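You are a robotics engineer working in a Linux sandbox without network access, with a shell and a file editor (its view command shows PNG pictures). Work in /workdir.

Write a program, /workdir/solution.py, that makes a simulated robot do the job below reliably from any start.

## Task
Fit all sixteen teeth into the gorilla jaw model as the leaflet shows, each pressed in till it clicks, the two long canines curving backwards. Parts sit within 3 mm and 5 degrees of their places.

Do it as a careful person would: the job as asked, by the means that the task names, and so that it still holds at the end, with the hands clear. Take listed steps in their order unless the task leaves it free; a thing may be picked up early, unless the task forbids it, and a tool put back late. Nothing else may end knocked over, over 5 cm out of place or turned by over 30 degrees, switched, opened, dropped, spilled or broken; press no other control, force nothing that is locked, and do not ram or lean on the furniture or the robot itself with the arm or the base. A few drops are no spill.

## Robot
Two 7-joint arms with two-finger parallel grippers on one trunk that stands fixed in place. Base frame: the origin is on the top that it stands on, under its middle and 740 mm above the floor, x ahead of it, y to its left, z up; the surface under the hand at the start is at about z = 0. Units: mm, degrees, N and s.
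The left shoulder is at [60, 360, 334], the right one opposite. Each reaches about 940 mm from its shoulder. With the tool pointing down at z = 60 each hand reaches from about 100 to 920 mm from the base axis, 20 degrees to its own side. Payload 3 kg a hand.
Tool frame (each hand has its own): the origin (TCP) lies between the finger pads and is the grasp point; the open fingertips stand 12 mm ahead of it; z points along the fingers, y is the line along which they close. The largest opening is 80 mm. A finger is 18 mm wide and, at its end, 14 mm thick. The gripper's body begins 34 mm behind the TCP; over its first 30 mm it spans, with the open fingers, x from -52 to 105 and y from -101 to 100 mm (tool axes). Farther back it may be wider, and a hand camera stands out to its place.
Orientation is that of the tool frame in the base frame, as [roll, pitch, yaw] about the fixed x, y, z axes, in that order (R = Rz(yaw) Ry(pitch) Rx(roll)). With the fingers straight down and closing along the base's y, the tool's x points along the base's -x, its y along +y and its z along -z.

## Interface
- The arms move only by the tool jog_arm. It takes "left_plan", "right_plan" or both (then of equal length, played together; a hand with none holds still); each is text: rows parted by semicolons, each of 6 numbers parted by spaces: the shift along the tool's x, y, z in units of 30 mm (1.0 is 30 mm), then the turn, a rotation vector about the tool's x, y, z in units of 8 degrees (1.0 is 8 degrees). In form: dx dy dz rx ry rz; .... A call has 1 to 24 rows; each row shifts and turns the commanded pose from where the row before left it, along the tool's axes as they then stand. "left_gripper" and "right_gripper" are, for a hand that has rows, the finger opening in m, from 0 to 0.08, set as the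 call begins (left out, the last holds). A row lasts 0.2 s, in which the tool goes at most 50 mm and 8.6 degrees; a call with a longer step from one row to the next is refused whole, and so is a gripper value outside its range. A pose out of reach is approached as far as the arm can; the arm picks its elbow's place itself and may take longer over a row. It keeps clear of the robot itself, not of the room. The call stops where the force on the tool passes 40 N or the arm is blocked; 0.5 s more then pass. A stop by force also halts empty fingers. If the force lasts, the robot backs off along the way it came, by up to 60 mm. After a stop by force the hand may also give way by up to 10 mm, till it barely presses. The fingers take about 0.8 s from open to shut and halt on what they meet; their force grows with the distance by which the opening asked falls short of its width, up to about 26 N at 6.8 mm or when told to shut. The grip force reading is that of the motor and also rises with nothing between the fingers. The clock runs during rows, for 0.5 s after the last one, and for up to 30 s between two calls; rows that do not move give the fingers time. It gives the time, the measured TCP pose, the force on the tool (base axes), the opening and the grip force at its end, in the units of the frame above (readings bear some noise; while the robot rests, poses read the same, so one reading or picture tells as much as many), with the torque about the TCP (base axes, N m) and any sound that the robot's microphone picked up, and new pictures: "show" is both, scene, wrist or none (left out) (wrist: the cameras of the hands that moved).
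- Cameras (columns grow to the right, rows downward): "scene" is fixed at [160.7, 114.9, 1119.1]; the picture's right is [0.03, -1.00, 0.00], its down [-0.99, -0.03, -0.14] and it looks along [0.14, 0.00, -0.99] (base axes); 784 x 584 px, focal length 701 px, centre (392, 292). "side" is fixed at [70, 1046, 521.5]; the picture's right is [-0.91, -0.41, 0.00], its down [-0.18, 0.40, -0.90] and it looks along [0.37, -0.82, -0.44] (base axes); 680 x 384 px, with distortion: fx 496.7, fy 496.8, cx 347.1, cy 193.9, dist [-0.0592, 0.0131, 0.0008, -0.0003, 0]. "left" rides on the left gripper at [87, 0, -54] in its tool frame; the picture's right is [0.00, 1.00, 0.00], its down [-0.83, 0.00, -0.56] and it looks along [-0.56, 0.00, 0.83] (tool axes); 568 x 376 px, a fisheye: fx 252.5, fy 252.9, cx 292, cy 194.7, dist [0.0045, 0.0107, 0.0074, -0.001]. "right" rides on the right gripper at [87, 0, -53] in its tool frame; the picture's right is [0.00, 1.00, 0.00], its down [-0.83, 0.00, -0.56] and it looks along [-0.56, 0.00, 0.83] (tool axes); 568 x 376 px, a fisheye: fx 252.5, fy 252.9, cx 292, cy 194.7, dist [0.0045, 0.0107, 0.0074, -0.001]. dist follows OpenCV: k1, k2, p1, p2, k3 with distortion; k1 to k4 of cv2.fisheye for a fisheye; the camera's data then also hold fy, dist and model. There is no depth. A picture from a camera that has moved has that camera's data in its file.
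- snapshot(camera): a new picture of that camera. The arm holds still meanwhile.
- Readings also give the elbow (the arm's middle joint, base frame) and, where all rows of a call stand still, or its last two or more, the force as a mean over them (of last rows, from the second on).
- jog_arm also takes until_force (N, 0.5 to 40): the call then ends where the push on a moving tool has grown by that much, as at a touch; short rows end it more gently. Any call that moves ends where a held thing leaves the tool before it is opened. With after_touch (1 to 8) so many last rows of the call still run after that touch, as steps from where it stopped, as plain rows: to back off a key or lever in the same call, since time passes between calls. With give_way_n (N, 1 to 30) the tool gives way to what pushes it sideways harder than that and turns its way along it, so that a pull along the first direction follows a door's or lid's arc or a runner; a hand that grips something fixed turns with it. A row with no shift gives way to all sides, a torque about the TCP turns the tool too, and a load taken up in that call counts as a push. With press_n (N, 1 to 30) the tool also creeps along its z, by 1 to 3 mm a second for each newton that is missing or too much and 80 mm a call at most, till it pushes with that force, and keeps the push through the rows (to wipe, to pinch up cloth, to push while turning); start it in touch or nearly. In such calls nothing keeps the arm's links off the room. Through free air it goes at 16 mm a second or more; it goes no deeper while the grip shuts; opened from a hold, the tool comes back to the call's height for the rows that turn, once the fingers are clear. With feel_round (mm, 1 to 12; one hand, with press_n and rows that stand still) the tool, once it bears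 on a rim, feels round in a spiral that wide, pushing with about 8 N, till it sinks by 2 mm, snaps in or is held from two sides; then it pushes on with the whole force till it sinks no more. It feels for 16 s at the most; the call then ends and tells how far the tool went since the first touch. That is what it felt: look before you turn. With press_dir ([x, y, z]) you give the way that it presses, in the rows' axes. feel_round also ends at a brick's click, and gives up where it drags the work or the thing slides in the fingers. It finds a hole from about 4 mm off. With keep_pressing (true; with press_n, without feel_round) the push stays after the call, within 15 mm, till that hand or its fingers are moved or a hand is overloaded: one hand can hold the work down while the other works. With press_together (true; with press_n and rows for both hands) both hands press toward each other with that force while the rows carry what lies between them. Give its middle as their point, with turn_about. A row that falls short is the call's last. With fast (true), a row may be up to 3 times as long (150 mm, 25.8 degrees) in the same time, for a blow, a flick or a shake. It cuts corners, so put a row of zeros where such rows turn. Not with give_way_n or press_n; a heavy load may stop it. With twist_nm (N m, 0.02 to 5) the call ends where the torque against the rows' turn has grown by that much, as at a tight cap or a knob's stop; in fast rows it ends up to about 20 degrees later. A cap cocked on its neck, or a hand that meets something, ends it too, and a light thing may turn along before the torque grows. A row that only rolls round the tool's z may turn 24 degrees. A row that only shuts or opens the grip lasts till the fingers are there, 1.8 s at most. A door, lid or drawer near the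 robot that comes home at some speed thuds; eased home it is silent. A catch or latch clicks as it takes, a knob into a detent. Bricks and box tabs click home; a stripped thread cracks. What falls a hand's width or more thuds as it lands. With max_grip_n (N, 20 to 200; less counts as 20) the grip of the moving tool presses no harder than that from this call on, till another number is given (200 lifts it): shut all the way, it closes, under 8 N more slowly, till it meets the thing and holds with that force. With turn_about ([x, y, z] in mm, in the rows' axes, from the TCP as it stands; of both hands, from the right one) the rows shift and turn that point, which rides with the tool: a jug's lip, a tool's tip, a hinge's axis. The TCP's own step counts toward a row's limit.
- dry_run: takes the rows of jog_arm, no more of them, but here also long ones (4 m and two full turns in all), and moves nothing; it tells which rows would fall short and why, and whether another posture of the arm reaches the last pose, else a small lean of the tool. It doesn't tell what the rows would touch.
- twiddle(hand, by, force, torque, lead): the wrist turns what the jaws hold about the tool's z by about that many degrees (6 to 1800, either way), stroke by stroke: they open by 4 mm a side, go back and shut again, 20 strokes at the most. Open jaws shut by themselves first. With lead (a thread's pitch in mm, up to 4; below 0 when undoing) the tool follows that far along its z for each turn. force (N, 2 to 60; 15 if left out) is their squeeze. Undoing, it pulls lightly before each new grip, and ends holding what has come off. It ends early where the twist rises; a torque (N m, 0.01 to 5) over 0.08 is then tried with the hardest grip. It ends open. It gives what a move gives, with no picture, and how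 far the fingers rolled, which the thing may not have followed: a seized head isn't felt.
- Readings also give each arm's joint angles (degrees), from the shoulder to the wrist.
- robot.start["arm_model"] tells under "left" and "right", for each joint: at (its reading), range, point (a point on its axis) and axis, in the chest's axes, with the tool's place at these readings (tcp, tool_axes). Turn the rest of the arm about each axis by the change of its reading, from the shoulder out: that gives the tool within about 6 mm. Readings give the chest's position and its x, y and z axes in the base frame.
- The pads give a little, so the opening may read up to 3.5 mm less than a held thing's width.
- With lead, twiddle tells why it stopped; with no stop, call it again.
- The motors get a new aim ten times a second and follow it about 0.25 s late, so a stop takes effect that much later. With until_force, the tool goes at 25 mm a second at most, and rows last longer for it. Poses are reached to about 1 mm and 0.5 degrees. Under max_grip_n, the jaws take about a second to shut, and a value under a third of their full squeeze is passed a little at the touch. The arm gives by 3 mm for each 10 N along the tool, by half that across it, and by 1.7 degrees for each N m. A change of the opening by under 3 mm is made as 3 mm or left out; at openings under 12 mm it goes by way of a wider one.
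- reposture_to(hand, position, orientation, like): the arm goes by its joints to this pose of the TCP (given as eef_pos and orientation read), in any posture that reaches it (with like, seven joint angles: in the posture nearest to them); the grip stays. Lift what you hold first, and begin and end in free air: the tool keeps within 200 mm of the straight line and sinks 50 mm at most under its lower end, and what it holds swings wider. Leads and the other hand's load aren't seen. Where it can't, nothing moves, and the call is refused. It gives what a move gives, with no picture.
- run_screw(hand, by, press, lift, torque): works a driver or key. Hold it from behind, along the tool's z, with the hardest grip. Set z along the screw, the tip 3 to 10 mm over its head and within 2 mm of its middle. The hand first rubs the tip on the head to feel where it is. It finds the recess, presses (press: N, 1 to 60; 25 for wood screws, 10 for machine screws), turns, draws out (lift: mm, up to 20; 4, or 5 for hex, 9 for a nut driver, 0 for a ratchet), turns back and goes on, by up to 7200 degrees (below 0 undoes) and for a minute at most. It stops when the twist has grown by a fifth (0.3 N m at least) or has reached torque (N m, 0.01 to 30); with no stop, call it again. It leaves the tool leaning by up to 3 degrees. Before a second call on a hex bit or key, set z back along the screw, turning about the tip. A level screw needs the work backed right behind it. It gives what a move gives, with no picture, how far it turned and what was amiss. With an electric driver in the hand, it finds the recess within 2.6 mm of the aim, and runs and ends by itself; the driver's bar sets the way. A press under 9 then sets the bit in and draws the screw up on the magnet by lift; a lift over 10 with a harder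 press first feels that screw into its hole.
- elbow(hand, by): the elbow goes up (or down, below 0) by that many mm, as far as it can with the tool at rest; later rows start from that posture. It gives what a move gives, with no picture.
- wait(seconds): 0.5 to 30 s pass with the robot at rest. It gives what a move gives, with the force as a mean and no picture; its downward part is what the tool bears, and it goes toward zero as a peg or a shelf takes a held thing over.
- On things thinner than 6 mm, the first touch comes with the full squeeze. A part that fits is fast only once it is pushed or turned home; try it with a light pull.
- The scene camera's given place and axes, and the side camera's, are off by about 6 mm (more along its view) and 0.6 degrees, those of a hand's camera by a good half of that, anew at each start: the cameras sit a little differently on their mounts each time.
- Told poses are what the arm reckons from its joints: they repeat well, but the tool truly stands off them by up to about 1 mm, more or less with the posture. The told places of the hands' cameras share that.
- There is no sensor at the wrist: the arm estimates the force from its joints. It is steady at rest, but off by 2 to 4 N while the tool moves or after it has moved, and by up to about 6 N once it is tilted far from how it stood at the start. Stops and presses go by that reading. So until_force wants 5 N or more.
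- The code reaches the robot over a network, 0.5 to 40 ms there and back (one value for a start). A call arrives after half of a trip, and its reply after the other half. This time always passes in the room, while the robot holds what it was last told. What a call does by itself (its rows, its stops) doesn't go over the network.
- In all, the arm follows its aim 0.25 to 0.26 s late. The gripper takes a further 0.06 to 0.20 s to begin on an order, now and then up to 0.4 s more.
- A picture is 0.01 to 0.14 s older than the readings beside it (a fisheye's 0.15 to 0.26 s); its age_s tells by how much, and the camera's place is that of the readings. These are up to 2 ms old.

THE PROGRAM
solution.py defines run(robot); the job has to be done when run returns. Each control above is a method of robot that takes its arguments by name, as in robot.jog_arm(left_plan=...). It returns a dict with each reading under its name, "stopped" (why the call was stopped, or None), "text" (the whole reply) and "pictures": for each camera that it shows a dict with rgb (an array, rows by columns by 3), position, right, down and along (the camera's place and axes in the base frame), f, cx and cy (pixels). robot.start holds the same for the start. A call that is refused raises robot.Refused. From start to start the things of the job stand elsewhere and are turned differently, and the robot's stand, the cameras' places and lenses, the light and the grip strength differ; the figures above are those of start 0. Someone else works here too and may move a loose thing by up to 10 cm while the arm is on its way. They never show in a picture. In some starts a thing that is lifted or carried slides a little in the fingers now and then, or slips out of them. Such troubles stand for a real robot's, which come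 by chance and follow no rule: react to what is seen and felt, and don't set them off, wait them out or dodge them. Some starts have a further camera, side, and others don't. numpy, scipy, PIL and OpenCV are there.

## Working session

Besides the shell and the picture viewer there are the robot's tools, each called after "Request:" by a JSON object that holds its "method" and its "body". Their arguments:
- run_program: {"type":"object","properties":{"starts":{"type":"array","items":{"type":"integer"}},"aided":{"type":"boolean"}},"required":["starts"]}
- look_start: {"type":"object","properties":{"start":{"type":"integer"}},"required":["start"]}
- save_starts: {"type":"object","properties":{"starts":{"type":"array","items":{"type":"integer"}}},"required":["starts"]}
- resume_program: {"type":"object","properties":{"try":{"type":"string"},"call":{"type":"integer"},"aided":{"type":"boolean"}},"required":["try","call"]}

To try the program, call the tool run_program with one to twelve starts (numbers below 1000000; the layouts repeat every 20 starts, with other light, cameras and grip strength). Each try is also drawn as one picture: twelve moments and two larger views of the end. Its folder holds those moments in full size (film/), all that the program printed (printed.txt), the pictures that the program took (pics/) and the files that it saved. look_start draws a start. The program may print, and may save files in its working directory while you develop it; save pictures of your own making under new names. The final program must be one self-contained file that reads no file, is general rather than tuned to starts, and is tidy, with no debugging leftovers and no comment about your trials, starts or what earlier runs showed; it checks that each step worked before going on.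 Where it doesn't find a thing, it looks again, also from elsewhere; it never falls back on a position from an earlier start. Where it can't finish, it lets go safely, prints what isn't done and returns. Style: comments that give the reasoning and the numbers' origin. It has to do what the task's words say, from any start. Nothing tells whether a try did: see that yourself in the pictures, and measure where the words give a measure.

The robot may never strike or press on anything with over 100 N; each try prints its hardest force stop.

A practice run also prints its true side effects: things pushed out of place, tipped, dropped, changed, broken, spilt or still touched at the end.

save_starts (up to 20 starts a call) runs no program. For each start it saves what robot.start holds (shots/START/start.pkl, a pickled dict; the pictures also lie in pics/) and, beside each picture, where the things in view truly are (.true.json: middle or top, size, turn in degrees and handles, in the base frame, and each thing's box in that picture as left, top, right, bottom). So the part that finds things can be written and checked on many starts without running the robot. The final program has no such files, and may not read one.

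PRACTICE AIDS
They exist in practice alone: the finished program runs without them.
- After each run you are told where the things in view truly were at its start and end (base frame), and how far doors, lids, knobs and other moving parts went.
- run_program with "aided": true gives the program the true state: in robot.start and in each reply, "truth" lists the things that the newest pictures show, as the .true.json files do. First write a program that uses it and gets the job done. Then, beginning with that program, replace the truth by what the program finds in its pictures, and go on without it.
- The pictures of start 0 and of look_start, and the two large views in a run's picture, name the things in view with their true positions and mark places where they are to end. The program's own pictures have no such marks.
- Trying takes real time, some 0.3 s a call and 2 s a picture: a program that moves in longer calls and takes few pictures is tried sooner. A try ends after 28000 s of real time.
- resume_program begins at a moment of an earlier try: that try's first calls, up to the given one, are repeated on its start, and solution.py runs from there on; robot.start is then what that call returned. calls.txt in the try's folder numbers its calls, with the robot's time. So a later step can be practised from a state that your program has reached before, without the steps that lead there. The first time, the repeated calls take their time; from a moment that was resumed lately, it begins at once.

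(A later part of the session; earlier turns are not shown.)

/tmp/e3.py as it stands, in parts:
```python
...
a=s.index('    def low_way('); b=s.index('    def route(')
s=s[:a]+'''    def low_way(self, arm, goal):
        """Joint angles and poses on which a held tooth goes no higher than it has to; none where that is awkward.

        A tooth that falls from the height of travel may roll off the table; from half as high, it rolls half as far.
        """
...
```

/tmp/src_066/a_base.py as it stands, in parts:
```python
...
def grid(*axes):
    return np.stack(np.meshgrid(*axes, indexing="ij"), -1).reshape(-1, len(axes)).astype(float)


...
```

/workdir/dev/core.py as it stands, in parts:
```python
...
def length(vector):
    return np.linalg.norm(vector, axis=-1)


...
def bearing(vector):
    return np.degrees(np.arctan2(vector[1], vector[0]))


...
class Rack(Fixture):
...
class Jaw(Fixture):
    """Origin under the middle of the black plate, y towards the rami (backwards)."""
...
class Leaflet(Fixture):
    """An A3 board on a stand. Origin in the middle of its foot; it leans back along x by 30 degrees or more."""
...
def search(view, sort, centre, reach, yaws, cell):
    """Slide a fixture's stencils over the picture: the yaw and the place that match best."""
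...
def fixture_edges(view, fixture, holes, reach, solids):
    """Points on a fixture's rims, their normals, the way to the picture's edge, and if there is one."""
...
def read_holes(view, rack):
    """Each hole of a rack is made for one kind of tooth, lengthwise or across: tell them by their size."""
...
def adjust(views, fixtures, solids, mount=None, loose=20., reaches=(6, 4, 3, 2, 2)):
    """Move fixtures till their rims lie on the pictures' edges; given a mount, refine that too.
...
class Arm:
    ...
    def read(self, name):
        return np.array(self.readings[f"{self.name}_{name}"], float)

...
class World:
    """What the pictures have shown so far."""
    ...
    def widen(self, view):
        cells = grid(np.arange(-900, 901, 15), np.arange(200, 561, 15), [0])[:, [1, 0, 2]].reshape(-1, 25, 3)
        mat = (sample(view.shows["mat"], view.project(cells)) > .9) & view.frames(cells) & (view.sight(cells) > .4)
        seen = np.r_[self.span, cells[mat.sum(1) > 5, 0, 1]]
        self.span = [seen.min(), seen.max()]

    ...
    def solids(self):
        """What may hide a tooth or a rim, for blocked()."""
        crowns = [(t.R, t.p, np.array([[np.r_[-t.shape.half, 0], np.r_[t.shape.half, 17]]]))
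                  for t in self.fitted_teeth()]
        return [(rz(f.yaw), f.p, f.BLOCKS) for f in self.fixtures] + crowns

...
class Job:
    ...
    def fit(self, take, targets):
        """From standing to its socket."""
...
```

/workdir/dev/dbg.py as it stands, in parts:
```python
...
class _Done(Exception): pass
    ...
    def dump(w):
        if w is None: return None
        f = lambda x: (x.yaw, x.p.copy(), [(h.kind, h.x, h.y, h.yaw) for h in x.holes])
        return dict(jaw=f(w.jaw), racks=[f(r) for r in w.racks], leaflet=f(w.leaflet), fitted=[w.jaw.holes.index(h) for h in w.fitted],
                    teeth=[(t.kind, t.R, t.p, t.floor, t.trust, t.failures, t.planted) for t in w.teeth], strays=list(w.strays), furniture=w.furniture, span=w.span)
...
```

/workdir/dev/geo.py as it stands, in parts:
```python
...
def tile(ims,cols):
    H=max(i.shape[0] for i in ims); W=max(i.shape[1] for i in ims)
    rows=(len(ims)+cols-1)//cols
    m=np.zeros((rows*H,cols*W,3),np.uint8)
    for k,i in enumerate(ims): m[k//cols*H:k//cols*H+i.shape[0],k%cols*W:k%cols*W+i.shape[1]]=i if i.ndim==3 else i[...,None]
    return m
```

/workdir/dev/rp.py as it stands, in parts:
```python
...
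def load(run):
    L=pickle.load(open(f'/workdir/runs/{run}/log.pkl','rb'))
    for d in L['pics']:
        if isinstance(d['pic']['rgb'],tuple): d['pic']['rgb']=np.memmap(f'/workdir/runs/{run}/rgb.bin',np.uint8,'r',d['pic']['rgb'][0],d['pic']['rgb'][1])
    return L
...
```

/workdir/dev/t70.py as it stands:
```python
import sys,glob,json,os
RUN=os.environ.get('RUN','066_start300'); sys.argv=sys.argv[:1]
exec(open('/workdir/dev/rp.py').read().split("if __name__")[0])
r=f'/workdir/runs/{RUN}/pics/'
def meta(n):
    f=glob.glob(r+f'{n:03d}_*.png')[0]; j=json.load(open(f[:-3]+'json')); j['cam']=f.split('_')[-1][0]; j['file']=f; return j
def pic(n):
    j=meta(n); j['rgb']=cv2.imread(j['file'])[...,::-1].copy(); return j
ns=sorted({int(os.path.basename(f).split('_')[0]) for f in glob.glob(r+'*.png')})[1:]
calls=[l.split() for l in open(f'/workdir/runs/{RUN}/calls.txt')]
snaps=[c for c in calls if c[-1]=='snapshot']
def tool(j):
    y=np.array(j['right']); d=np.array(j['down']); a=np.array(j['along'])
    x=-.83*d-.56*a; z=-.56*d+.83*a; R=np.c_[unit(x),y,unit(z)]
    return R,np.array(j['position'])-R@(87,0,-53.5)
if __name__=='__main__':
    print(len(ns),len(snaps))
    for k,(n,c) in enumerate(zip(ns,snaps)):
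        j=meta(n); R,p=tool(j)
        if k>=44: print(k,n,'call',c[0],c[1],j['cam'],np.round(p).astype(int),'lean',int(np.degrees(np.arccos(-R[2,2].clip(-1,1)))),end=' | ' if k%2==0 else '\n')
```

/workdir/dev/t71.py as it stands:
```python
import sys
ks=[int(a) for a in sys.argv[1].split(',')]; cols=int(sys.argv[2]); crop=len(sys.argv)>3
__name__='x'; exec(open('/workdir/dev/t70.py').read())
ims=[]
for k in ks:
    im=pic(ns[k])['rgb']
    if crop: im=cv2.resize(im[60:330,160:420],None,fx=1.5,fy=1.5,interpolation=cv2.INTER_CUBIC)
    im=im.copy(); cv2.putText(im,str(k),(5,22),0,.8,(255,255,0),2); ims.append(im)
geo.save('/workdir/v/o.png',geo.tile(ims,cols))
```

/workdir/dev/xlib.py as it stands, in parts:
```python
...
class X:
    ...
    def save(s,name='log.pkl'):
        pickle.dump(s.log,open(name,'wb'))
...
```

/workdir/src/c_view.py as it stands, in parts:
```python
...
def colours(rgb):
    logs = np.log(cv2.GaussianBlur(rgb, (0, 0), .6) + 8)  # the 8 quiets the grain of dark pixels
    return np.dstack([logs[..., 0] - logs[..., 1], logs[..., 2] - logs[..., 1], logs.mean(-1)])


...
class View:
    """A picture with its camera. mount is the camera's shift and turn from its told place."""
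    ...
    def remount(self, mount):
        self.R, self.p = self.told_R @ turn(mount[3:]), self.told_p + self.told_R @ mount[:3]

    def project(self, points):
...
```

```bash
cd /workdir; cat > dev/t72.py <<'EOF'
__name__='x'; exec(open('/workdir/dev/t70.py').read())
import pickle
def calib():
    f=f'/tmp/cal_{RUN}.pkl'
    if os.path.exists(f): return pickle.load(open(f,'rb'))
    v0=View(pic(ns[0])); jaw=Jaw(*search(v0, Jaw, (400, 0), (280, 450), range(0, 360, 3), 4), Jaw.SOCKETS)
    racks=[Rack(*search(v0, Rack, (400, jaw.p[1] + s * 330), (280, 260), range(0, 180, 3), 4), []) for s in (1,-1)]
    w=World(jaw,racks,Leaflet(*search(v0, Leaflet, (580, 0), (160, 450), range(-20, 21, 2), 5), [])); w.widen(v0)
    M={}; MAT={}
    for c,rack,idx in (('l',racks[0],ns[1:9]),('r',racks[1],ns[9:17])):
        MAT[c]=View(pic(idx[0])).mat; vs=[View(pic(n),mat=MAT[c]) for n in idx]
        jaw.yaw, jaw.p = search(vs[0], Jaw, jaw.p, (36, 36), jaw.yaw + np.arange(-4, 5), 1.5)
        m=adjust(vs[:3],[(jaw,jaw.holes)],w.solids,np.zeros(6))[0]; [v.remount(m) for v in vs]
        rack.yaw, rack.p = search(vs[3], Rack, rack.p, (20, 20), rack.yaw + np.arange(-4, 5), 1.5); adjust([vs[3]],[(rack,[])],w.solids); rack.holes=read_holes(vs[3],rack)
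        M[c]=adjust(vs,[(jaw,jaw.holes),(rack,rack.holes)],w.solids,m,3.,(3,2,2))[0]
    pickle.dump((M,MAT),open(f,'wb')); return M,MAT
M,MAT=calib()
def view(k): p=pic(ns[k]); return View(p,M[p['cam']],MAT[p['cam']])
EOF
cat > dev/t73.py <<'EOF'
exec(open('/workdir/dev/t72.py').read())
print(M,MAT)
C=dict(mat=(0,90,0),rack=(60,60,160),gum=(255,120,160),dark=(0,0,0),grey=(128,128,128),ivory=(255,255,255),root=(200,130,40),yellow=(255,255,0),green=(0,255,0),blue=(0,160,255),red=(255,0,0))
ims=[]
for k in (57,69,113,103,109,101):
    v=view(k); cl=sum(v.shows[n][...,None]*np.array(c) for n,c in C.items())
    for im in (v.rgb,cl): ims.append(cv2.resize(np.uint8(im[200:335,245:345]),None,fx=3,fy=3,interpolation=cv2.INTER_NEAREST))
    c=colours(v.rgb)-v.mat; x=300 if k!=101 else 288
    print(k,[np.round(c[y,x],2).tolist() for y in (232,244,255,275,290,305)])
geo.save('/workdir/v/o.png',geo.tile(ims,6))
EOF
python dev/t73.py
```

```text
{'l': array([ 1.8,  2. ,  4.3,  0. , -0.4, -0. ]), 'r': array([2.1, 0.4, 1.1, 0. , 0.2, 0.1])} {'l': array([-0.2, -0.1,  4.9], dtype=float32), 'r': array([-0.2, -0.1,  5.1], dtype=float32)}
57 [[-0.46000000834465027, -0.30000001192092896, -1.0499999523162842], [0.23999999463558197, -0.17000000178813934, -0.46000000834465027], [0.23999999463558197, -0.1899999976158142, -0.5199999809265137], [0.15000000596046448, -0.019999999552965164, -0.3400000035762787], [0.1599999964237213, -0.019999999552965164, -0.5600000023841858], [0.1599999964237213, 0.12999999523162842, 0.3499999940395355]]
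69 [[-0.46000000834465027, -0.3199999928474426, -0.9599999785423279], [0.23999999463558197, -0.20000000298023224, -0.4000000059604645], [0.25, -0.20000000298023224, -0.41999998688697815], [0.18000000715255737, -0.12999999523162842, -0.8999999761581421], [0.17000000178813934, -0.0, -0.36000001430511475], [0.1599999964237213, -0.019999999552965164, -0.6700000166893005]]
113 [[-0.3799999952316284, 0.5, -0.7799999713897705], [0.23999999463558197, -0.20000000298023224, -0.38999998569488525], [0.23000000417232513, -0.20000000298023224, -0.38999998569488525], [0.15000000596046448, -0.009999999776482582, -0.47999998927116394], [0.14000000059604645, -0.019999999552965164, -0.6600000262260437], [0.1899999976158142, 0.009999999776482582, -0.46000000834465027]]
103 [[0.25999999046325684, 0.05000000074505806, -0.03999999910593033], [0.029999999329447746, 0.36000001430511475, -0.4300000071525574], [0.28999999165534973, -0.1899999976158142, -0.12999999523162842], [0.20000000298023224, 0.029999999329447746, 0.09000000357627869], [0.20000000298023224, 0.009999999776482582, -0.009999999776482582], [0.18000000715255737, 0.009999999776482582, -0.17000000178813934]]
109 [[0.25, 0.03999999910593033, -0.05000000074505806], [-0.10000000149011612, 0.5099999904632568, -0.5899999737739563], [0.3100000023841858, -0.1899999976158142, -0.20999999344348907], [0.20000000298023224, 0.019999999552965164, 0.009999999776482582], [0.1899999976158142, 0.009999999776482582, -0.07999999821186066], [0.18000000715255737, 0.019999999552965164, -0.12999999523162842]]
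101 [[0.019999999552965164, 0.009999999776482582, 0.12999999523162842], [-0.3100000023841858, 0.4399999976158142, -0.6600000262260437], [0.2199999988079071, -0.2199999988079071, -0.3400000035762787], [0.1899999976158142, -0.14000000059604645, -0.5799999833106995], [0.14000000059604645, -0.03999999910593033, -0.6200000047683716], [0.15000000596046448, -0.029999999329447746, -0.6399999856948853]]
```

View /workdir/v/o.png

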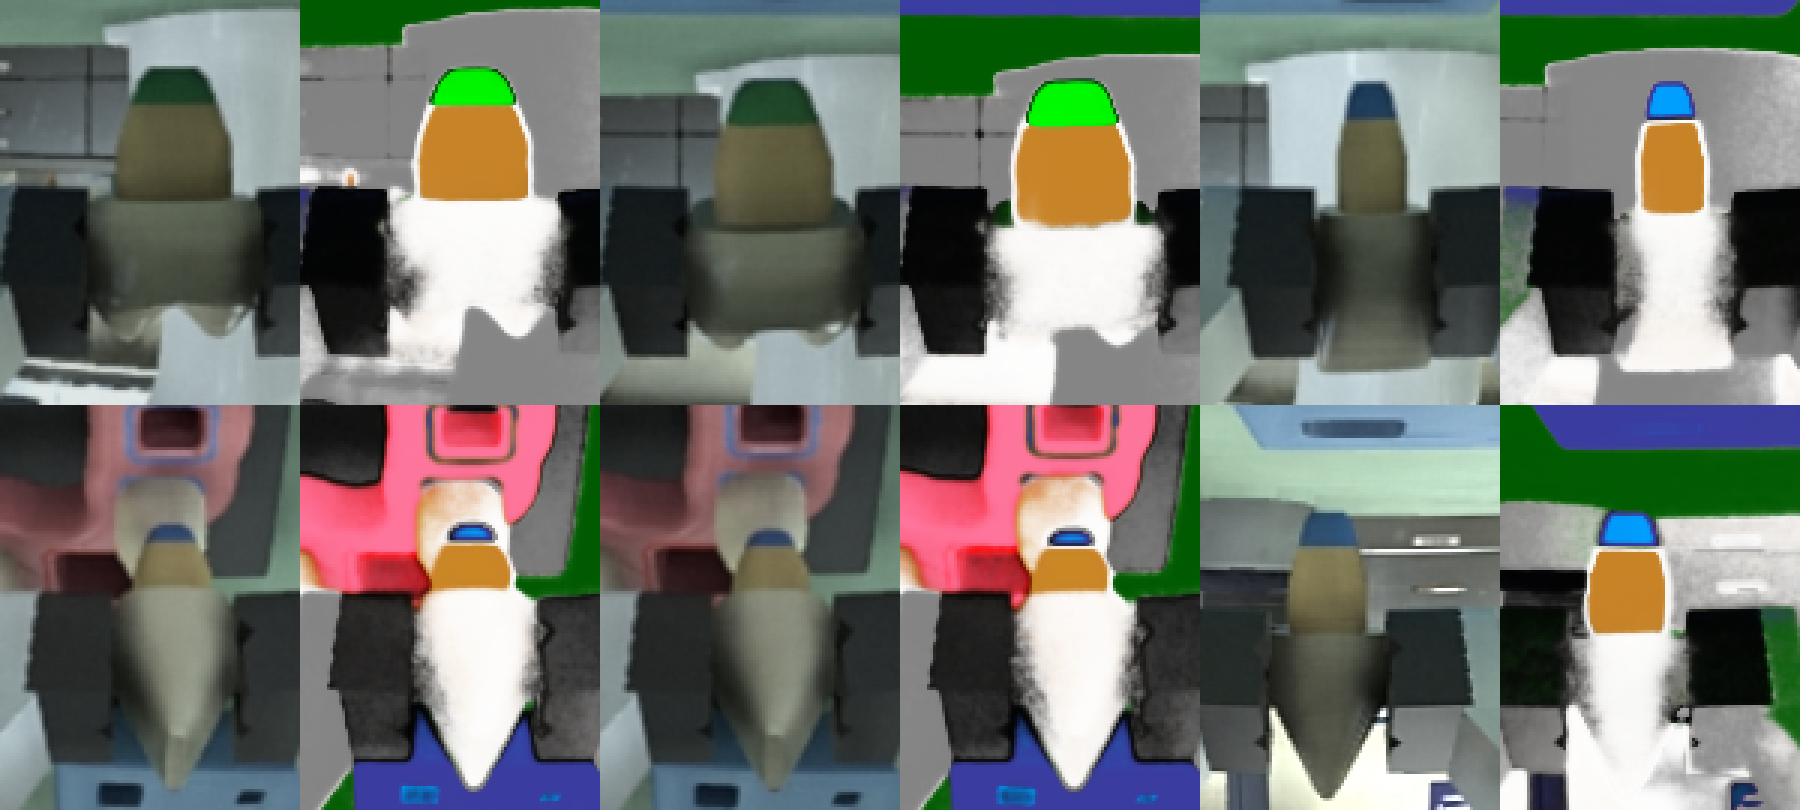

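```bash
cd /workdir; grep -n "^def adjust" -B32 -A48 src/d_fix.py; cat > dev/t74.py <<'EOF'
exec(open('/workdir/dev/t72.py').read())
for k in range(1,18):
    j=meta(ns[k]); print(k,j['cam'],j['position'],'right brg',int(bearing(np.array(j['right']))),'cx',j['cx'])
for k in (57,101):
    v=view(k); R,p=tool(meta(ns[k])); print(v.project(p))
EOF
python dev/t74.py;  python dev/t71.py 1,2,3,4,5,6,7,8 4
```

```text
89-def fixture_edges(view, fixture, holes, reach, solids):
90-    """Points on a fixture's rims, their normals, the way to the picture's edge, and if there is one."""
91-    rack = isinstance(fixture, Rack)
92-    found = [scan_border(view, fixture, *border(0, 0, fixture.HALF - .3, fixture.BLOCKS[0, 1, 2], 14, .9),
93-                         (.5, .5, -1) if rack else (0, 1, 0), reach, solids, far_only=True)]
94-    if holes:
95-        rims = map(np.vstack, zip(*[hole_border(fixture, hole) for hole in holes]))
96-        found.append(scan_border(view, fixture, *rims, (0, .5, .5) if rack else (1, 0, 0), reach, solids))
97-    points, normals, strength = map(np.concatenate, zip(*found))
98-    off, strength = peaks(strength, np.ones_like(strength))
99-    return fixture.place(points), normals, off, strength > 3
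100-
101-
102-def read_holes(view, rack):
103-    """Each hole of a rack is made for one kind of tooth, lengthwise or across: tell them by their size."""
104-    holes, radii = [], np.arange(2, 16, .25)
105-    starts, outward = border(0, 0, np.zeros(2), Rack.TOP, 1, 0)
106-    lines = starts[:, None, None] + outward[:, None, None] * radii[:, None] + np.cross(outward, UP)[
107-        :, None, None] * np.array([-2, 0, 2])[:, None, None]
108-    for x, y in Rack.PLACES:
109-        points = rack.place(lines + (x, y, 0)).reshape(12, -1, 3)
110-        uv = view.project(points)
111-        if (not view.frames(points).all() or blocked(view.p, points[:, -1], view.hand).any()
112-                or sample(view.shows["ivory"], uv).mean() > .1):
113-            continue  # out of the picture, or a tooth stands in it
114-        rise = steps_in(sample(view.rgb[..., 2], uv).reshape(4, 3, -1).mean(1))
115-        half = radii[rise.argmax(1)].reshape(2, 2).mean(1) - Rack.PLAY + .5  # the lit rim makes them look smaller
116-        holes.append(min((Hole(kind, x, y, yaw) for kind in ORDER for yaw in (0, 90)),
117-                         key=lambda hole: length(SHAPES[hole.kind].socket - (half[::-1] if hole.yaw else half))))
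118-    return holes
119-
120-
121:def adjust(views, fixtures, solids, mount=None, loose=20., reaches=(6, 4, 3, 2, 2)):
122-    """Move fixtures till their rims lie on the pictures' edges; given a mount, refine that too.
123-
124-    fixtures pairs each with its empty holes; loose is how far they may be off. Returns
125-    the mount and, for each fixture, how many rim points were looked at and how many met.
126-    """
127-    first = np.array([[*f.p, f.yaw] for f, _ in fixtures]).ravel()
128-    count, calibrate = len(first), mount is not None
129-    # Unknowns: x, y, z and yaw of each fixture, the mount, and for each view the arm's
130-    # error of about half a mm. The mount's spread is the stated one; a fixture's height is
131-    # known, but the arm's idea of it is not.
132-    spread = np.r_[np.tile([loose, loose, .3 if calibrate else .7, loose / 3], len(fixtures)),
133-                   np.array([4, 4, 4, .5, .5, .5]) if calibrate else np.full(6, 1e-3),
134-                   np.tile([.5, .5, .5, .06, .06, .06] if calibrate else np.full(6, 1e-3), len(views))]
135-    state = np.zeros(len(spread))
136-    state[2:count:4] = first[2::4]
137-    state[count:count + 6] = mount if calibrate else 0
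138-    for reach in reaches:
139-        H, g, met = np.diag(spread ** -2.), -state / spread ** 2, np.zeros((len(fixtures), 2))
140-        for (j, view), (i, (fixture, holes)) in itertools.product(enumerate(views), enumerate(fixtures)):
141-            own = slice(count + 6 * j + 6, count + 6 * j + 12)
142-            if calibrate:
143-                view.remount(state[count:count + 6] + state[own])
144-            points, normals, off, found = fixture_edges(view, fixture, holes, reach, solids())
145-            slopes, J = view.slopes(points, normals), np.zeros((len(points), len(state)))
146-            J[:, 4 * i:4 * i + 4] = np.c_[slopes, np.radians(np.cross(points - fixture.p, slopes)[:, 2])]
147-            J[:, count:count + 6] = J[:, own] = -np.c_[slopes @ view.R,
148-                                                       np.radians(np.cross(points - view.p, slopes)) @ view.R]
149-            weight = found * edge_weight(off, reach) / 3  # the three points of a side err alike
150-            H += J.T @ (J * weight[:, None])
151-            g += J.T @ (weight * off)
152-            met[i] += len(off), (found & (abs(off) < 1)).sum()
153-        change = np.linalg.solve(H, g)
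154-        state += change
155-        for (fixture, _), step in zip(fixtures, change[:count].reshape(-1, 4)):
156-            fixture.p, fixture.yaw = fixture.p + step[:3], fixture.yaw + step[3]
157-    return state[count:count + 6], met
158-
159-
1 l [181.8, 144.8, 267.1] right brg 89 cx 292.0
2 l [412.3, 199.9, 213.6] right brg -69 cx 292.0
3 l [225.4, 125.2, 276.8] right brg 119 cx 292.0
4 l [374.3, 394.5, 289.3] right brg 90 cx 292.0
5 l [467.5, 259.7, 270.4] right brg 90 cx 292.0
6 l [307.6, 259.4, 270.2] right brg 90 cx 292.0
7 l [306.8, 519.9, 270.7] right brg 90 cx 292.0
8 l [467.3, 520.3, 270.7] right brg 90 cx 292.0
9 r [183.9, 142.3, 266.4] right brg 90 cx 292.0
10 r [223.6, 34.5, 248.8] right brg 160 cx 292.0
11 r [242.3, 176.6, 276.3] right brg 30 cx 292.0
12 r [383.1, -114.4, 289.1] right brg 89 cx 292.0
13 r [475.0, 8.7, 269.4] right brg 90 cx 292.0
14 r [315.2, 8.8, 269.0] right brg 90 cx 292.0
15 r [314.7, -250.5, 269.5] right brg 89 cx 292.0
16 r [474.8, -250.4, 269.3] right brg 89 cx 292.0
17 l [496.9, 215.5, 311.1] right brg 90 cx 292.0
[288.9 302.6]
[286.1 302.8]
```

View /workdir/v/o.png

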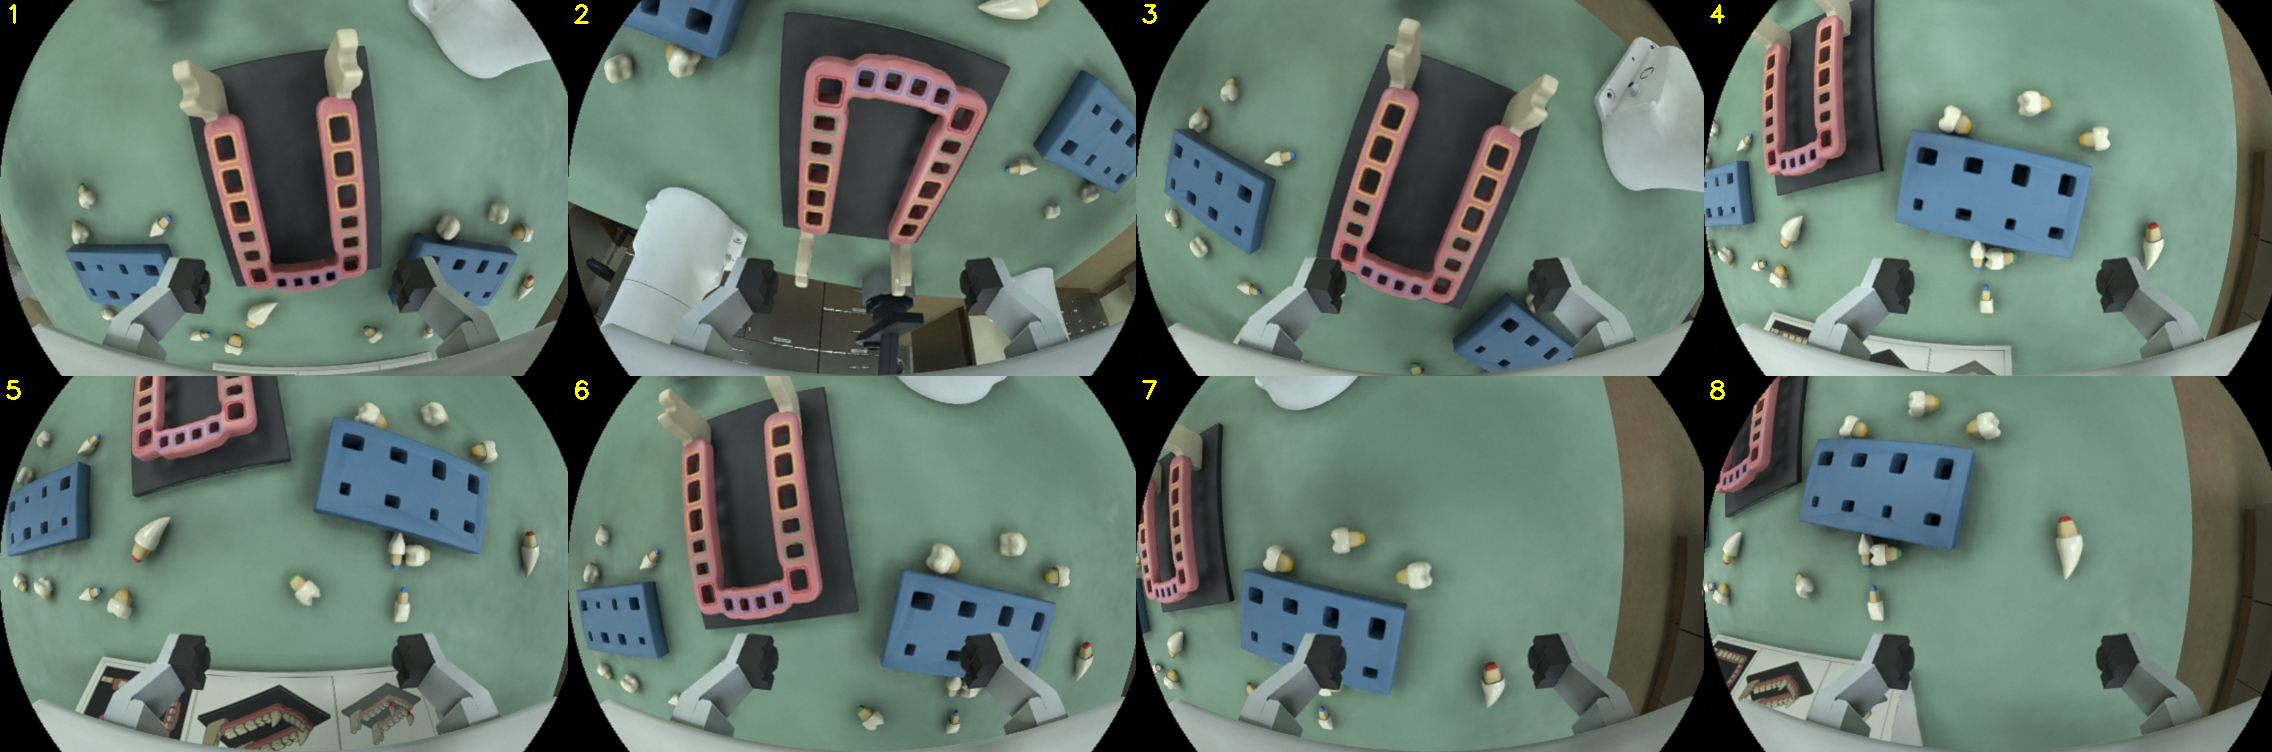

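```bash
cd /workdir; cat > dev/t75.py <<'EOF'
__name__='x'; exec(open('/workdir/dev/t70.py').read())
import time
v0=View(pic(ns[0])); jaw=Jaw(*search(v0, Jaw, (400, 0), (280, 450), range(0, 360, 3), 4), Jaw.SOCKETS)
racks=[Rack(*search(v0, Rack, (400, jaw.p[1] + s * 330), (280, 260), range(0, 180, 3), 4), []) for s in (1,-1)]
w=World(jaw,racks,Leaflet(*search(v0, Leaflet, (580, 0), (160, 450), range(-20, 21, 2), 5), []))
out=RUN
for c,idx in (('l',ns[1:9]),('r',ns[9:17])):
    if any(meta(n)['cam']!=c for n in idx): out+=' ??'; continue
    mat=View(pic(idx[0])).mat; vs=[View(pic(n),mat=mat) for n in idx]
    g=np.median([v.rgb.mean(-1) for v in vs],0)[255:320].min(0); d=np.nonzero(g[120:460]<.55*np.median(g[260:320]))[0]+120
    centre=(d[d<292].max()+d[d>292].min())/2
    tcp=tool(meta(idx[0]))[1]; vs=vs[:3]
    first=search(vs[0], Jaw, jaw.p, (36, 36), jaw.yaw + np.arange(-4, 5), 1.5)
    res=[]; t0=time.time()
    for x,y in [(0,0)]+[(x,y) for x in (-4,0,4) for y in (-4,0,4) if x or y]:
        m=np.array([x,y,0,0,0,0.]); jaw.yaw,jaw.p=first[0],first[1]+vs[0].told_R@m[:3]*(1,1,0)
        m,met=adjust(vs,[(jaw,jaw.holes)],w.solids,m)
        per=[]
        for v in vs:
            _,_,off,found=fixture_edges(v,jaw,jaw.holes,2,w.solids()); per.append(round(float((found&(abs(off)<1)).mean()),2))
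        vs[0].remount(m); res.append((met[0,1]/met[0,0],m.copy(),per,vs[0].project(tcp)[0]-centre))
    b=max(res,key=lambda r:r[0]); a=res[0]
    out+=f' | {c} {a[2]} e{a[3]:.1f} -> {b[2]} e{b[3]:.1f} m{b[1][:2]} n{sum(length(r[1][:3]-b[1][:3])<.7 for r in res)}'
print(out,f'{time.time()-t0:.1f}s')
EOF
time (ls runs | grep -E "^(066|060|059)_" | OMP_NUM_THREADS=1 xargs -P2 -I{} env RUN={} python dev/t75.py 2>&1 | cut -c1-200)
```

```text
059_start255 | l [0.96, 0.93, 1.0] e-0.3 -> [0.97, 0.93, 1.0] e-0.2 m[-0.8  1.7] n9 | r [0.94, 0.93, 0.93] e0.0 -> [0.95, 0.94, 0.92] e0.2 m[-2.  -1.3] n8 0.5s
059_start256 | l [0.99, 0.95, 0.96] e-1.1 -> [0.99, 0.95, 0.96] e-1.1 m[0.4 0.1] n9 | r [0.93, 0.93, 0.97] e-0.5 -> [0.93, 0.94, 0.97] e-0.6 m[ 0.5 -0.3] n9 0.5s
059_start257 | l [0.95, 0.94, 0.97] e-0.1 -> [0.95, 0.95, 0.97] e0.0 m[-1.6  0.8] n9 | r [0.95, 0.95, 0.96] e-0.8 -> [0.95, 0.95, 0.96] e-0.8 m[1.3 1.7] n9 0.5s
059_start258 | l [0.98, 0.97, 1.0] e-2.6 -> [0.97, 0.98, 1.0] e-2.5 m[3.6 2.5] n6 | r [0.92, 0.95, 0.98] e-1.1 -> [0.93, 0.96, 0.98] e-1.0 m[0.7 0.7] n9 0.7s
059_start259 | l [0.96, 0.93, 0.94] e0.8 -> [0.96, 0.94, 0.94] e0.9 m[-1.5 -0.7] n8 | r [0.95, 0.92, 0.93] e-0.9 -> [0.95, 0.93, 0.93] e-1.0 m[1.5 0.2] n8 0.5s
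059_start260 | l [0.98, 0.62, 0.94] e-0.1 -> [0.98, 0.96, 0.95] e0.9 m[-1.2  2.1] n2 | r [0.99, 0.97, 0.98] e-0.9 -> [0.99, 0.97, 0.98] e-0.9 m[-0.1  2.2] n7 0.5s
059_start261 | l [0.99, 0.93, 0.97] e-2.2 -> [0.99, 0.95, 0.97] e-2.0 m[ 3.7 -0.4] n6 | r [0.95, 1.0, 0.98] e-0.6 -> [0.95, 1.0, 0.98] e-0.7 m[-0.5  3. ] n9 0.4s
059_start262 | l [1.0, 0.93, 0.98] e0.2 -> [1.0, 0.94, 0.99] e0.2 m[-0.5  0.3] n9 | r [0.97, 0.95, 0.97] e0.7 -> [0.96, 0.96, 0.97] e0.7 m[-2.2  1.4] n8 0.5s
059_start263 | l [0.99, 0.93, 0.98] e0.4 -> [1.0, 0.96, 0.98] e0.5 m[-2.1  1.4] n8 | r [0.98, 0.96, 0.95] e-2.1 -> [0.98, 0.96, 0.95] e-2.1 m[2.9 1.9] n8 0.4s
059_start264 | l [0.97, 0.97, 0.97] e1.3 -> [0.97, 0.97, 0.97] e1.3 m[-1.5 -2.4] n6 | r [0.97, 0.95, 0.97] e0.3 -> [0.97, 0.95, 0.97] e0.4 m[-1.3 -0.4] n9 0.4s
059_start265 | l [0.98, 0.99, 1.0] e-1.3 -> [0.98, 0.99, 1.0] e-1.3 m[2.5 2.3] n5 | r [0.98, 0.95, 0.98] e0.4 -> [0.98, 0.95, 0.98] e0.4 m[-2.1 -3.2] n9 0.5s
059_start268 | l [0.96, 0.97, 0.98] e0.4 -> [0.96, 0.97, 0.97] e0.4 m[-0.   3.4] n6 | r [0.97, 0.93, 0.95] e-0.8 -> [0.98, 0.93, 0.96] e-0.9 m[1.3 0.5] n9 0.5s
060_start248 | l [0.94, 0.93, 0.97] e-5.4 -> [0.95, 0.93, 0.97] e-5.4 m[ 0.5 -1.3] n7 | r [0.97, 0.92, 0.94] e-1.9 -> [0.97, 0.93, 0.95] e-1.9 m[2.7 0.9] n7 0.5s
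060_start266 | l [0.98, 0.99, 0.95] e1.4 -> [0.97, 0.99, 0.96] e1.4 m[-2.6 -2.2] n5 | r [0.97, 0.93, 0.95] e-0.6 -> [0.97, 0.92, 0.95] e-0.5 m[-0.4 -3.1] n7 0.5s
060_start267 | l [0.97, 0.99, 0.97] e0.3 -> [0.98, 0.99, 0.97] e0.3 m[0.5 1.5] n8 | r [0.95, 0.96, 0.99] e-2.5 -> [0.97, 0.96, 0.99] e-2.3 m[ 2.5 -2.9] n7 0.4s
060_start269 | l [0.97, 0.97, 0.95] e0.5 -> [0.97, 0.98, 0.95] e0.5 m[-0.5 -1.3] n8 | r [0.97, 0.94, 0.95] e-0.3 -> [0.97, 0.94, 0.97] e-0.2 m[-0.9 -0.7] n9 0.5s
060_start270 | l [0.99, 0.94, 0.98] e-1.2 -> [0.98, 0.95, 0.98] e-1.0 m[ 2.1 -0.7] n8 | r [0.97, 0.93, 0.94] e0.2 -> [0.97, 0.93, 0.95] e0.2 m[-1.2 -0.8] n9 0.4s
060_start271 | l [0.99, 0.97, 0.98] e-13.6 -> [0.98, 0.97, 0.98] e-13.5 m[ 0.8 -0.1] n8 | r [0.99, 0.93, 0.97] e0.0 -> [0.98, 0.93, 0.96] e-0.3 m[0.9 1.5] n9 0.4s
060_start272 | l [0.96, 0.97, 0.97] e1.1 -> [0.96, 0.98, 0.97] e1.1 m[-2.2  0.5] n8 | r [0.96, 0.94, 0.98] e-0.0 -> [0.97, 0.93, 0.97] e0.0 m[-0.4 -1.1] n9 0.5s
060_start273 | l [0.97, 0.94, 0.95] e-25.8 -> [0.97, 0.96, 0.95] e-25.9 m[ 3.8 -2.7] n4 | r [0.96, 0.94, 0.95] e-1.2 -> [0.96, 0.94, 0.95] e-1.3 m[0.9 1.4] n9 0.4s
060_start274 | l [0.97, 0.94, 0.98] e-1.3 -> [0.97, 0.94, 0.98] e-1.2 m[ 1.5 -0.1] n9 | r [0.98, 0.94, 0.96] e-1.0 -> [0.98, 0.94, 0.96] e-1.0 m[2.  2.7] n9 0.5s
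060_start283 | l [0.96, 0.93, 0.99] e-1.6 -> [0.97, 0.95, 0.99] e-1.5 m[ 1.9 -3.3] n5 | r [0.95, 0.93, 0.95] e-3.1 -> [0.94, 0.95, 0.93] e-3.2 m[3.3 0.8] n7 0.5s
060_start287 | l [0.95, 0.99, 0.97] e0.0 -> [0.95, 0.99, 0.97] e0.0 m[ 0.7 -3.6] n8 | r [0.99, 0.96, 0.99] e-3.6 -> [0.99, 0.96, 0.99] e-3.6 m[4.  0.1] n6 0.4s
060_start294 | l [0.97, 0.92, 0.98] e-0.1 -> [0.97, 0.93, 0.98] e0.2 m[-0.9 -1.7] n9 | r [0.98, 0.95, 0.97] e-2.1 -> [0.98, 0.95, 0.97] e-2.1 m[ 2.4 -2.4] n7 0.4s
066_start300 | l [0.97, 0.11, 0.95] e-10.4 -> [0.99, 0.99, 0.98] e2.9 m[-3.8  2.5] n2 | r [0.98, 0.94, 0.98] e-2.1 -> [0.98, 0.94, 0.98] e-2.1 m[ 2.  -0.6] n9 0.4s
066_start301 | l [0.95, 0.94, 0.97] e-0.9 -> [0.95, 0.95, 0.96] e-0.6 m[ 0.9 -1.4] n8 | r [0.95, 0.97, 0.98] e-1.3 -> [0.95, 0.98, 0.98] e-1.4 m[ 1.6 -2.2] n8 0.4s
066_start303 | l [0.98, 0.94, 0.96] e-3.2 -> [0.98, 0.96, 0.98] e-3.0 m[5.2 0.5] n6 | r [0.95, 0.93, 0.96] e-2.8 -> [0.96, 0.97, 0.96] e-3.0 m[ 3.1 -1.3] n8 0.4s
066_start302 | l [0.99, 0.95, 0.96] e1.2 -> [0.99, 0.97, 0.96] e1.3 m[-1.9 -2.9] n8 | r [0.97, 0.93, 0.98] e-2.3 -> [0.97, 0.93, 0.98] e-2.3 m[ 3.4 -2.6] n5 0.5s
066_start304 | l [0.99, 0.98, 0.98] e-0.7 -> [0.99, 0.98, 0.98] e-0.7 m[1.3 3. ] n6 | r [1.0, 0.93, 1.0] e-0.0 -> [1.0, 0.93, 1.0] e-0.0 m[-2.9  2.2] n6 0.5s
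066_start305 | l [0.96, 0.97, 0.98] e-17.4 -> [0.96, 0.97, 0.98] e-17.4 m[-0.8 -1. ] n8 | r [0.98, 0.96, 0.98] e-1.2 -> [0.98, 0.96, 0.98] e-1.2 m[ 1.6 -1.4] n8 0.5s
066_start307 | l [0.97, 0.97, 0.97] e0.2 -> [0.97, 0.97, 0.98] e0.2 m[ 0.7 -0.9] n9 | r [0.99, 0.98, 1.0] e-0.7 -> [0.99, 0.98, 1.0] e-0.7 m[-0.  -1.9] n9 0.4s
066_start306 | l [0.95, 0.94, 0.97] e-1.3 -> [0.95, 0.96, 0.97] e-1.2 m[2.4 0.6] n8 | r [0.98, 0.94, 0.95] e-1.0 -> [0.98, 0.94, 0.95] e-1.0 m[ 1.7 -2.8] n7 0.5s
066_start308 | l [1.0, 0.98, 0.97] e-0.6 -> [1.0, 0.99, 0.98] e-0.5 m[1.  3.9] n8 | r [0.99, 0.96, 0.95] e-3.4 -> [0.99, 0.96, 0.95] e-3.4 m[ 5.2 -2.7] n4 0.4s
066_start309 | l [1.0, 0.93, 0.98] e-0.2 -> [1.0, 0.93, 0.98] e-0.1 m[-0.3  0. ] n9 | r [0.99, 0.93, 0.96] e-0.5 -> [0.99, 0.93, 0.96] e-0.6 m[1.2 1.2] n8 0.4s
066_start310 | l [0.97, 0.94, 0.98] e0.3 -> [0.97, 0.95, 0.97] e0.4 m[-0.2  3. ] n9 | r [0.98, 0.94, 0.95] e1.3 -> [0.99, 0.96, 0.95] e0.9 m[-2.3 -1.3] n7 0.4s
066_start311 | l [0.98, 0.94, 0.98] e-10.4 -> [0.97, 0.94, 0.98] e-10.3 m[-4.1 -3.3] n4 | r [0.98, 0.94, 0.99] e1.2 -> [0.98, 0.94, 0.98] e1.1 m[-3.2  2.2] n9 0.5s
real	1m9.381s
user	2m2.420s
sys	0m7.486s
```

```bash
cd /workdir; python - <<'EOF'
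import sys; sys.path.insert(0,'/workdir/dev'); from ed import sub
sub('d_fix','''    return state[count:count + 6], met
''','''    return state[count:count + 6], met


def find_mount(views, jaw, solids):
    """How a camera sits on its hand, from pictures of the jaw, which has been found in the first of them.

    From the opposite side a shift of the camera shows twice over, and a rim is then
    easily taken for the painted ring round it. So the fit is begun from many shifts.
    """
    yaw, p, fits = jaw.yaw, jaw.p, []
    for shift in grid(range(-6, 7, 3), range(-6, 7, 3), [0]):
        jaw.yaw, jaw.p = yaw, p + views[0].told_R @ shift * (1, 1, 0)
        mount, ((seen, met),) = adjust(views, [(jaw, jaw.holes)], solids, np.r_[shift, 0, 0, 0])
        fits.append((met / max(seen, 1), mount, jaw.yaw, jaw.p))
    _, mount, jaw.yaw, jaw.p = max(fits, key=lambda fit: fit[0])
    return mount
''')
sub('h_job','''        arm.mount = adjust(views, [(jaw, jaw.holes)], world.solids, arm.mount)[0]
''','''        arm.mount = find_mount(views, jaw, world.solids)
''')
EOF
grep -n "def grid" -A4 src/a_base.py; cat runs/066_start303/printed.txt; RUN=066_start303 python dev/t70.py | tail -32
```

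```text
71:def grid(*axes):
72-    return np.stack(np.meshgrid(*axes, indexing="ij"), -1).reshape(-1, len(axes)).astype(float)
73-
74-
75-def box_skin(low, high, step):
Beginning anew: from close by, there is no room to take the incisor.
Beginning anew: from close by, there is no room to take the incisor.
Beginning anew: the tooth slipped out.
Not every canine could be fitted; going on with the other teeth.
Beginning anew: from close by, there is no room to take the canine.
Beginning anew: from close by, there is no room to take the canine.
Not every canine could be fitted; going on with the other teeth.
Not done: canine.
50 554 call 501 864.2 l [536  -3  67] lean 19 | 51 567 call 514 884.5 l [380 -97  83] lean 45
52 578 call 524 901.6 r [ 380 -100   94] lean 0 | 53 591 call 537 921.5 r [340 189 110] lean 0
54 609 call 554 959.4 l [482 349  67] lean 14 | 55 624 call 569 991.3 l [589 454  67] lean 44
56 649 call 593 1019.9 l [ 440 -187   81] lean 32 | 57 659 call 603 1036.2 r [ 442 -193   93] lean 0
58 673 call 616 1056.0 r [332  87 109] lean 0 | 59 687 call 630 1089.2 l [456 534  65] lean 0
60 703 call 645 1129.6 l [438 517  74] lean 29 | 61 727 call 668 1170.8 l [561 394  68] lean 44
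62 747 call 688 1198.8 l [ 440 -188   82] lean 32 | 63 757 call 698 1216.1 r [ 442 -194   94] lean 0
64 775 call 715 1240.0 r [318 187 109] lean 0 | 65 787 call 727 1254.3 r [413 144 190] lean 28
66 792 call 732 1264.8 l [560 506  68] lean 44 | 67 809 call 749 1288.5 l [435 -43  81] lean 41
68 820 call 759 1304.7 r [427 -44  93] lean 0 | 69 831 call 770 1322.6 r [288 104 107] lean 0
70 844 call 783 1341.5 r [ 431 -290   67] lean 44 | 71 858 call 797 1363.3 r [436 -43  80] lean 41
72 867 call 805 1377.0 r [429 -45  94] lean 0 | 73 880 call 818 1396.0 r [284 127 109] lean 0
74 898 call 836 1429.8 l [ 482 -196   65] lean 0 | 75 917 call 854 1466.1 r [ 561 -214   66] lean 44
76 931 call 868 1488.6 r [435 -44  80] lean 42 | 77 939 call 876 1502.4 r [428 -45  94] lean 0
78 953 call 889 1521.1 r [281 144 109] lean 0 | 79 969 call 905 1548.0 l [325 385  67] lean 14
80 974 call 910 1567.9 l [317 405  74] lean 29 | 81 983 call 919 1590.5 l [353 354 178] lean 28
82 987 call 922 1622.5 l [335 398  76] lean 29 | 83 997 call 932 1645.5 l [372 453 183] lean 28
84 1000 call 935 1675.3 l [333 434  77] lean 14 | 85 1009 call 944 1700.8 l [376 486 183] lean 29
86 1013 call 947 1730.1 l [337 505  66] lean 14 | 87 1033 call 967 1789.4 r [374 314 169] lean 1
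88 1039 call 973 1817.8 l [339 365  67] lean 14 | 89 1045 call 978 1842.6 l [339 366  67] lean 14
90 1062 call 995 1873.8 l [560 544  67] lean 44 | 91 1085 call 1018 1902.7 l [435 -42  81] lean 41
92 1095 call 1028 1919.0 r [429 -44  93] lean 0 | 93 1107 call 1039 1936.1 r [280 162 109] lean 0
94 1119 call 1051 1952.0 r [412 146 189] lean 29 | 95 1124 call 1056 1963.7 l [562 428  67] lean 45
96 1139 call 1071 1987.5 l [553 199 211] lean 28 | 97 1145 call 1077 2006.4 r [492 144  97] lean 0
98 1156 call 1088 2031.4 r [540 150 194] lean 28 | 99 1160 call 1091 2044.0 r [496 149  98] lean 0
100 1169 call 1100 2068.4 r [546 152 194] lean 28 | 101 1172 call 1103 2079.4 r [546 183  65] lean 0
102 1181 call 1112 2101.7 r [566 112 183] lean 28 | 103 1188 call 1119 2124.6 l [ 304 -165   67] lean 34
104 1200 call 1131 2143.7 l [431 -93  86] lean 46 | 105 1211 call 1141 2164.3 r [430 -87  94] lean 0
106 1222 call 1152 2183.0 r [312  84 114] lean 0 | 107 1236 call 1166 2232.1 r [528 138 183] lean 28
108 1245 call 1174 2274.8 l [528  91 184] lean 28 | 109 1253 call 1182 2317.0 r [529 139 184] lean 28
110 1261 call 1190 2359.3 l [535 122 109] lean 14 | 111 1266 call 1194 2393.8 l [528  92 184] lean 28
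112 1272 call 1200 2432.7 r [535 123 109] lean 14 | 
```

```bash
cd /workdir; RUN=066_start303 python dev/t71.py 96,98,100,102,110,112 3; grep -n "def drags" -A52 src/g_plan.py
```

```text
387:    def drags(self, tooth):
388-        """Where to set the shut fingers at a tooth that they can't get round, and which way to draw it."""
389-        obstacles, escapes = self.world.obstacles(tooth), self.escapes(tooth)
390-        shut, stops = hand_boxes(0, 0), []
391-        for R, p, press, ways in itertools.chain(rakes(tooth, escapes), shoves(tooth, escapes)):
392-            if ways and hand_room(obstacles, shut, R, p) >= -self.daring:
393-                clear = ((way, cost) for way, cost in sorted(ways, key=lambda pair: pair[1]) if all(
394-                    hand_room(obstacles, shut, R, p + share * way) > -1 - self.daring for share in (.25, .5, .75, 1)))
395-                # What has been tried from here before hasn't helped.
396-                shy = sum(4 * np.exp(-(length(turn_of(R.T @ old.R)) + length(p - old.p)) / 30) for old in self.strokes)
397-                stops += [Stop(R, p, cost + shy, Hold(R, p, 0.), 0., tooth, way=way, press=press)
398-                          for way, cost in itertools.islice(clear, 2)]
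399-        ends = self.reachable([replace(stop, p=stop.p + stop.way) for stop in stops], self.arms, tooth)
400-        ends = {(end.hold, end.arm) for end in ends}
401-        return [stop for stop in self.reachable(stops, self.arms, tooth) if (stop.hold, stop.arm) in ends]
402-
403-    def low_way(self, arm, goal):
404-        """Joint angles and poses on which a held tooth goes no higher than it has to; none where that is awkward.
405-
406-        A tooth that falls from the height of travel may roll off the table; from half as high, it rolls half as far.
407-        """
408-        obstacles, boxes = np.vstack([self.world.obstacles(), self.parked[arm]]), hand_boxes(0, goal.gap)
409-        obstacles = obstacles[obstacles[:, 2] + obstacles[:, 3] > 30]
410-        tooth = arm.load.hold.tooth(arm.load.tooth.kind, np.eye(3), np.zeros(3))
411-        radius = length(tooth.skin() - tooth.middle).max()  # as a ball, for it may turn in the fingers
412-
413-        def height(R, p):
414-            """45 mm over the table clears any lying tooth, seen or not; all else is given 12 mm."""
415-            for z in np.arange(45 + max(underside(boxes, R), radius - R[2] @ tooth.middle), TRAVEL + 20, 8):
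416-                place = np.r_[p[:2], z]
417-                apart = length(obstacles[:, :3] - place - R @ tooth.middle) - obstacles[:, 3] - radius
418-                if apart.min() > 12 and hand_room(obstacles, boxes, R, place) > 12:
419-                    return z
420-            return np.inf
421-
422-        # The joints' straight way, levelled. From every third of its poses to the next, the tool sags by 4 mm or so.
423-        start, ways = arm.read("joint angles"), []
424-        line = np.linspace(start, goal.q, 3 * int((abs(goal.q - start) / (9, 9, 9, 9, 18, 18, 30)).max()) + 4)
425-        R, arc = arm.chain(line)[:2]
426-        (R[0], arc[0]), (R[-1], arc[-1]) = arm.aim, (goal.R, goal.p)
427-        bow = np.outer(np.sin(np.linspace(0, np.pi, len(line))), (length((arc[-1] - arc[0])[:2]), 0, 0))
428-        for share in np.arange(-4, 3) / 10:  # bent away from the leaflet and the rami, or else from the robot
429-            p = (arc + share * bow) * (1, 1, 0)
430-            tight = length((arm.above(R, p) - p)[:, :2])
431-            if tight.max() < max(tight[0], tight[-1]) + 1:  # no nearer the shoulders than it begins or ends
432-                p[:, 2] = ndimage.maximum_filter1d([height(*pose) for pose in zip(R, p)], 7)
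433-                ways.append((p[:, 2].mean() + 30 * abs(share), p))
434-        for _, p in sorted((way for way in ways if way[0] < np.inf), key=lambda way: way[0]):
435-            q, strain = arm.solve(R, p, line)
436-            smooth = strain.max() < 9 and abs(np.diff([start, *q], axis=0)).max() < 30
437-            barred = any(length(p - WRIST * R[:, :, 2] - place).min() < 40 for place in arm.balked)
438-            if smooth and not barred and link_room(obstacles, arm.balls(q)) > 0:
439-                return list(zip(q, zip(R, p)))[::3]
```

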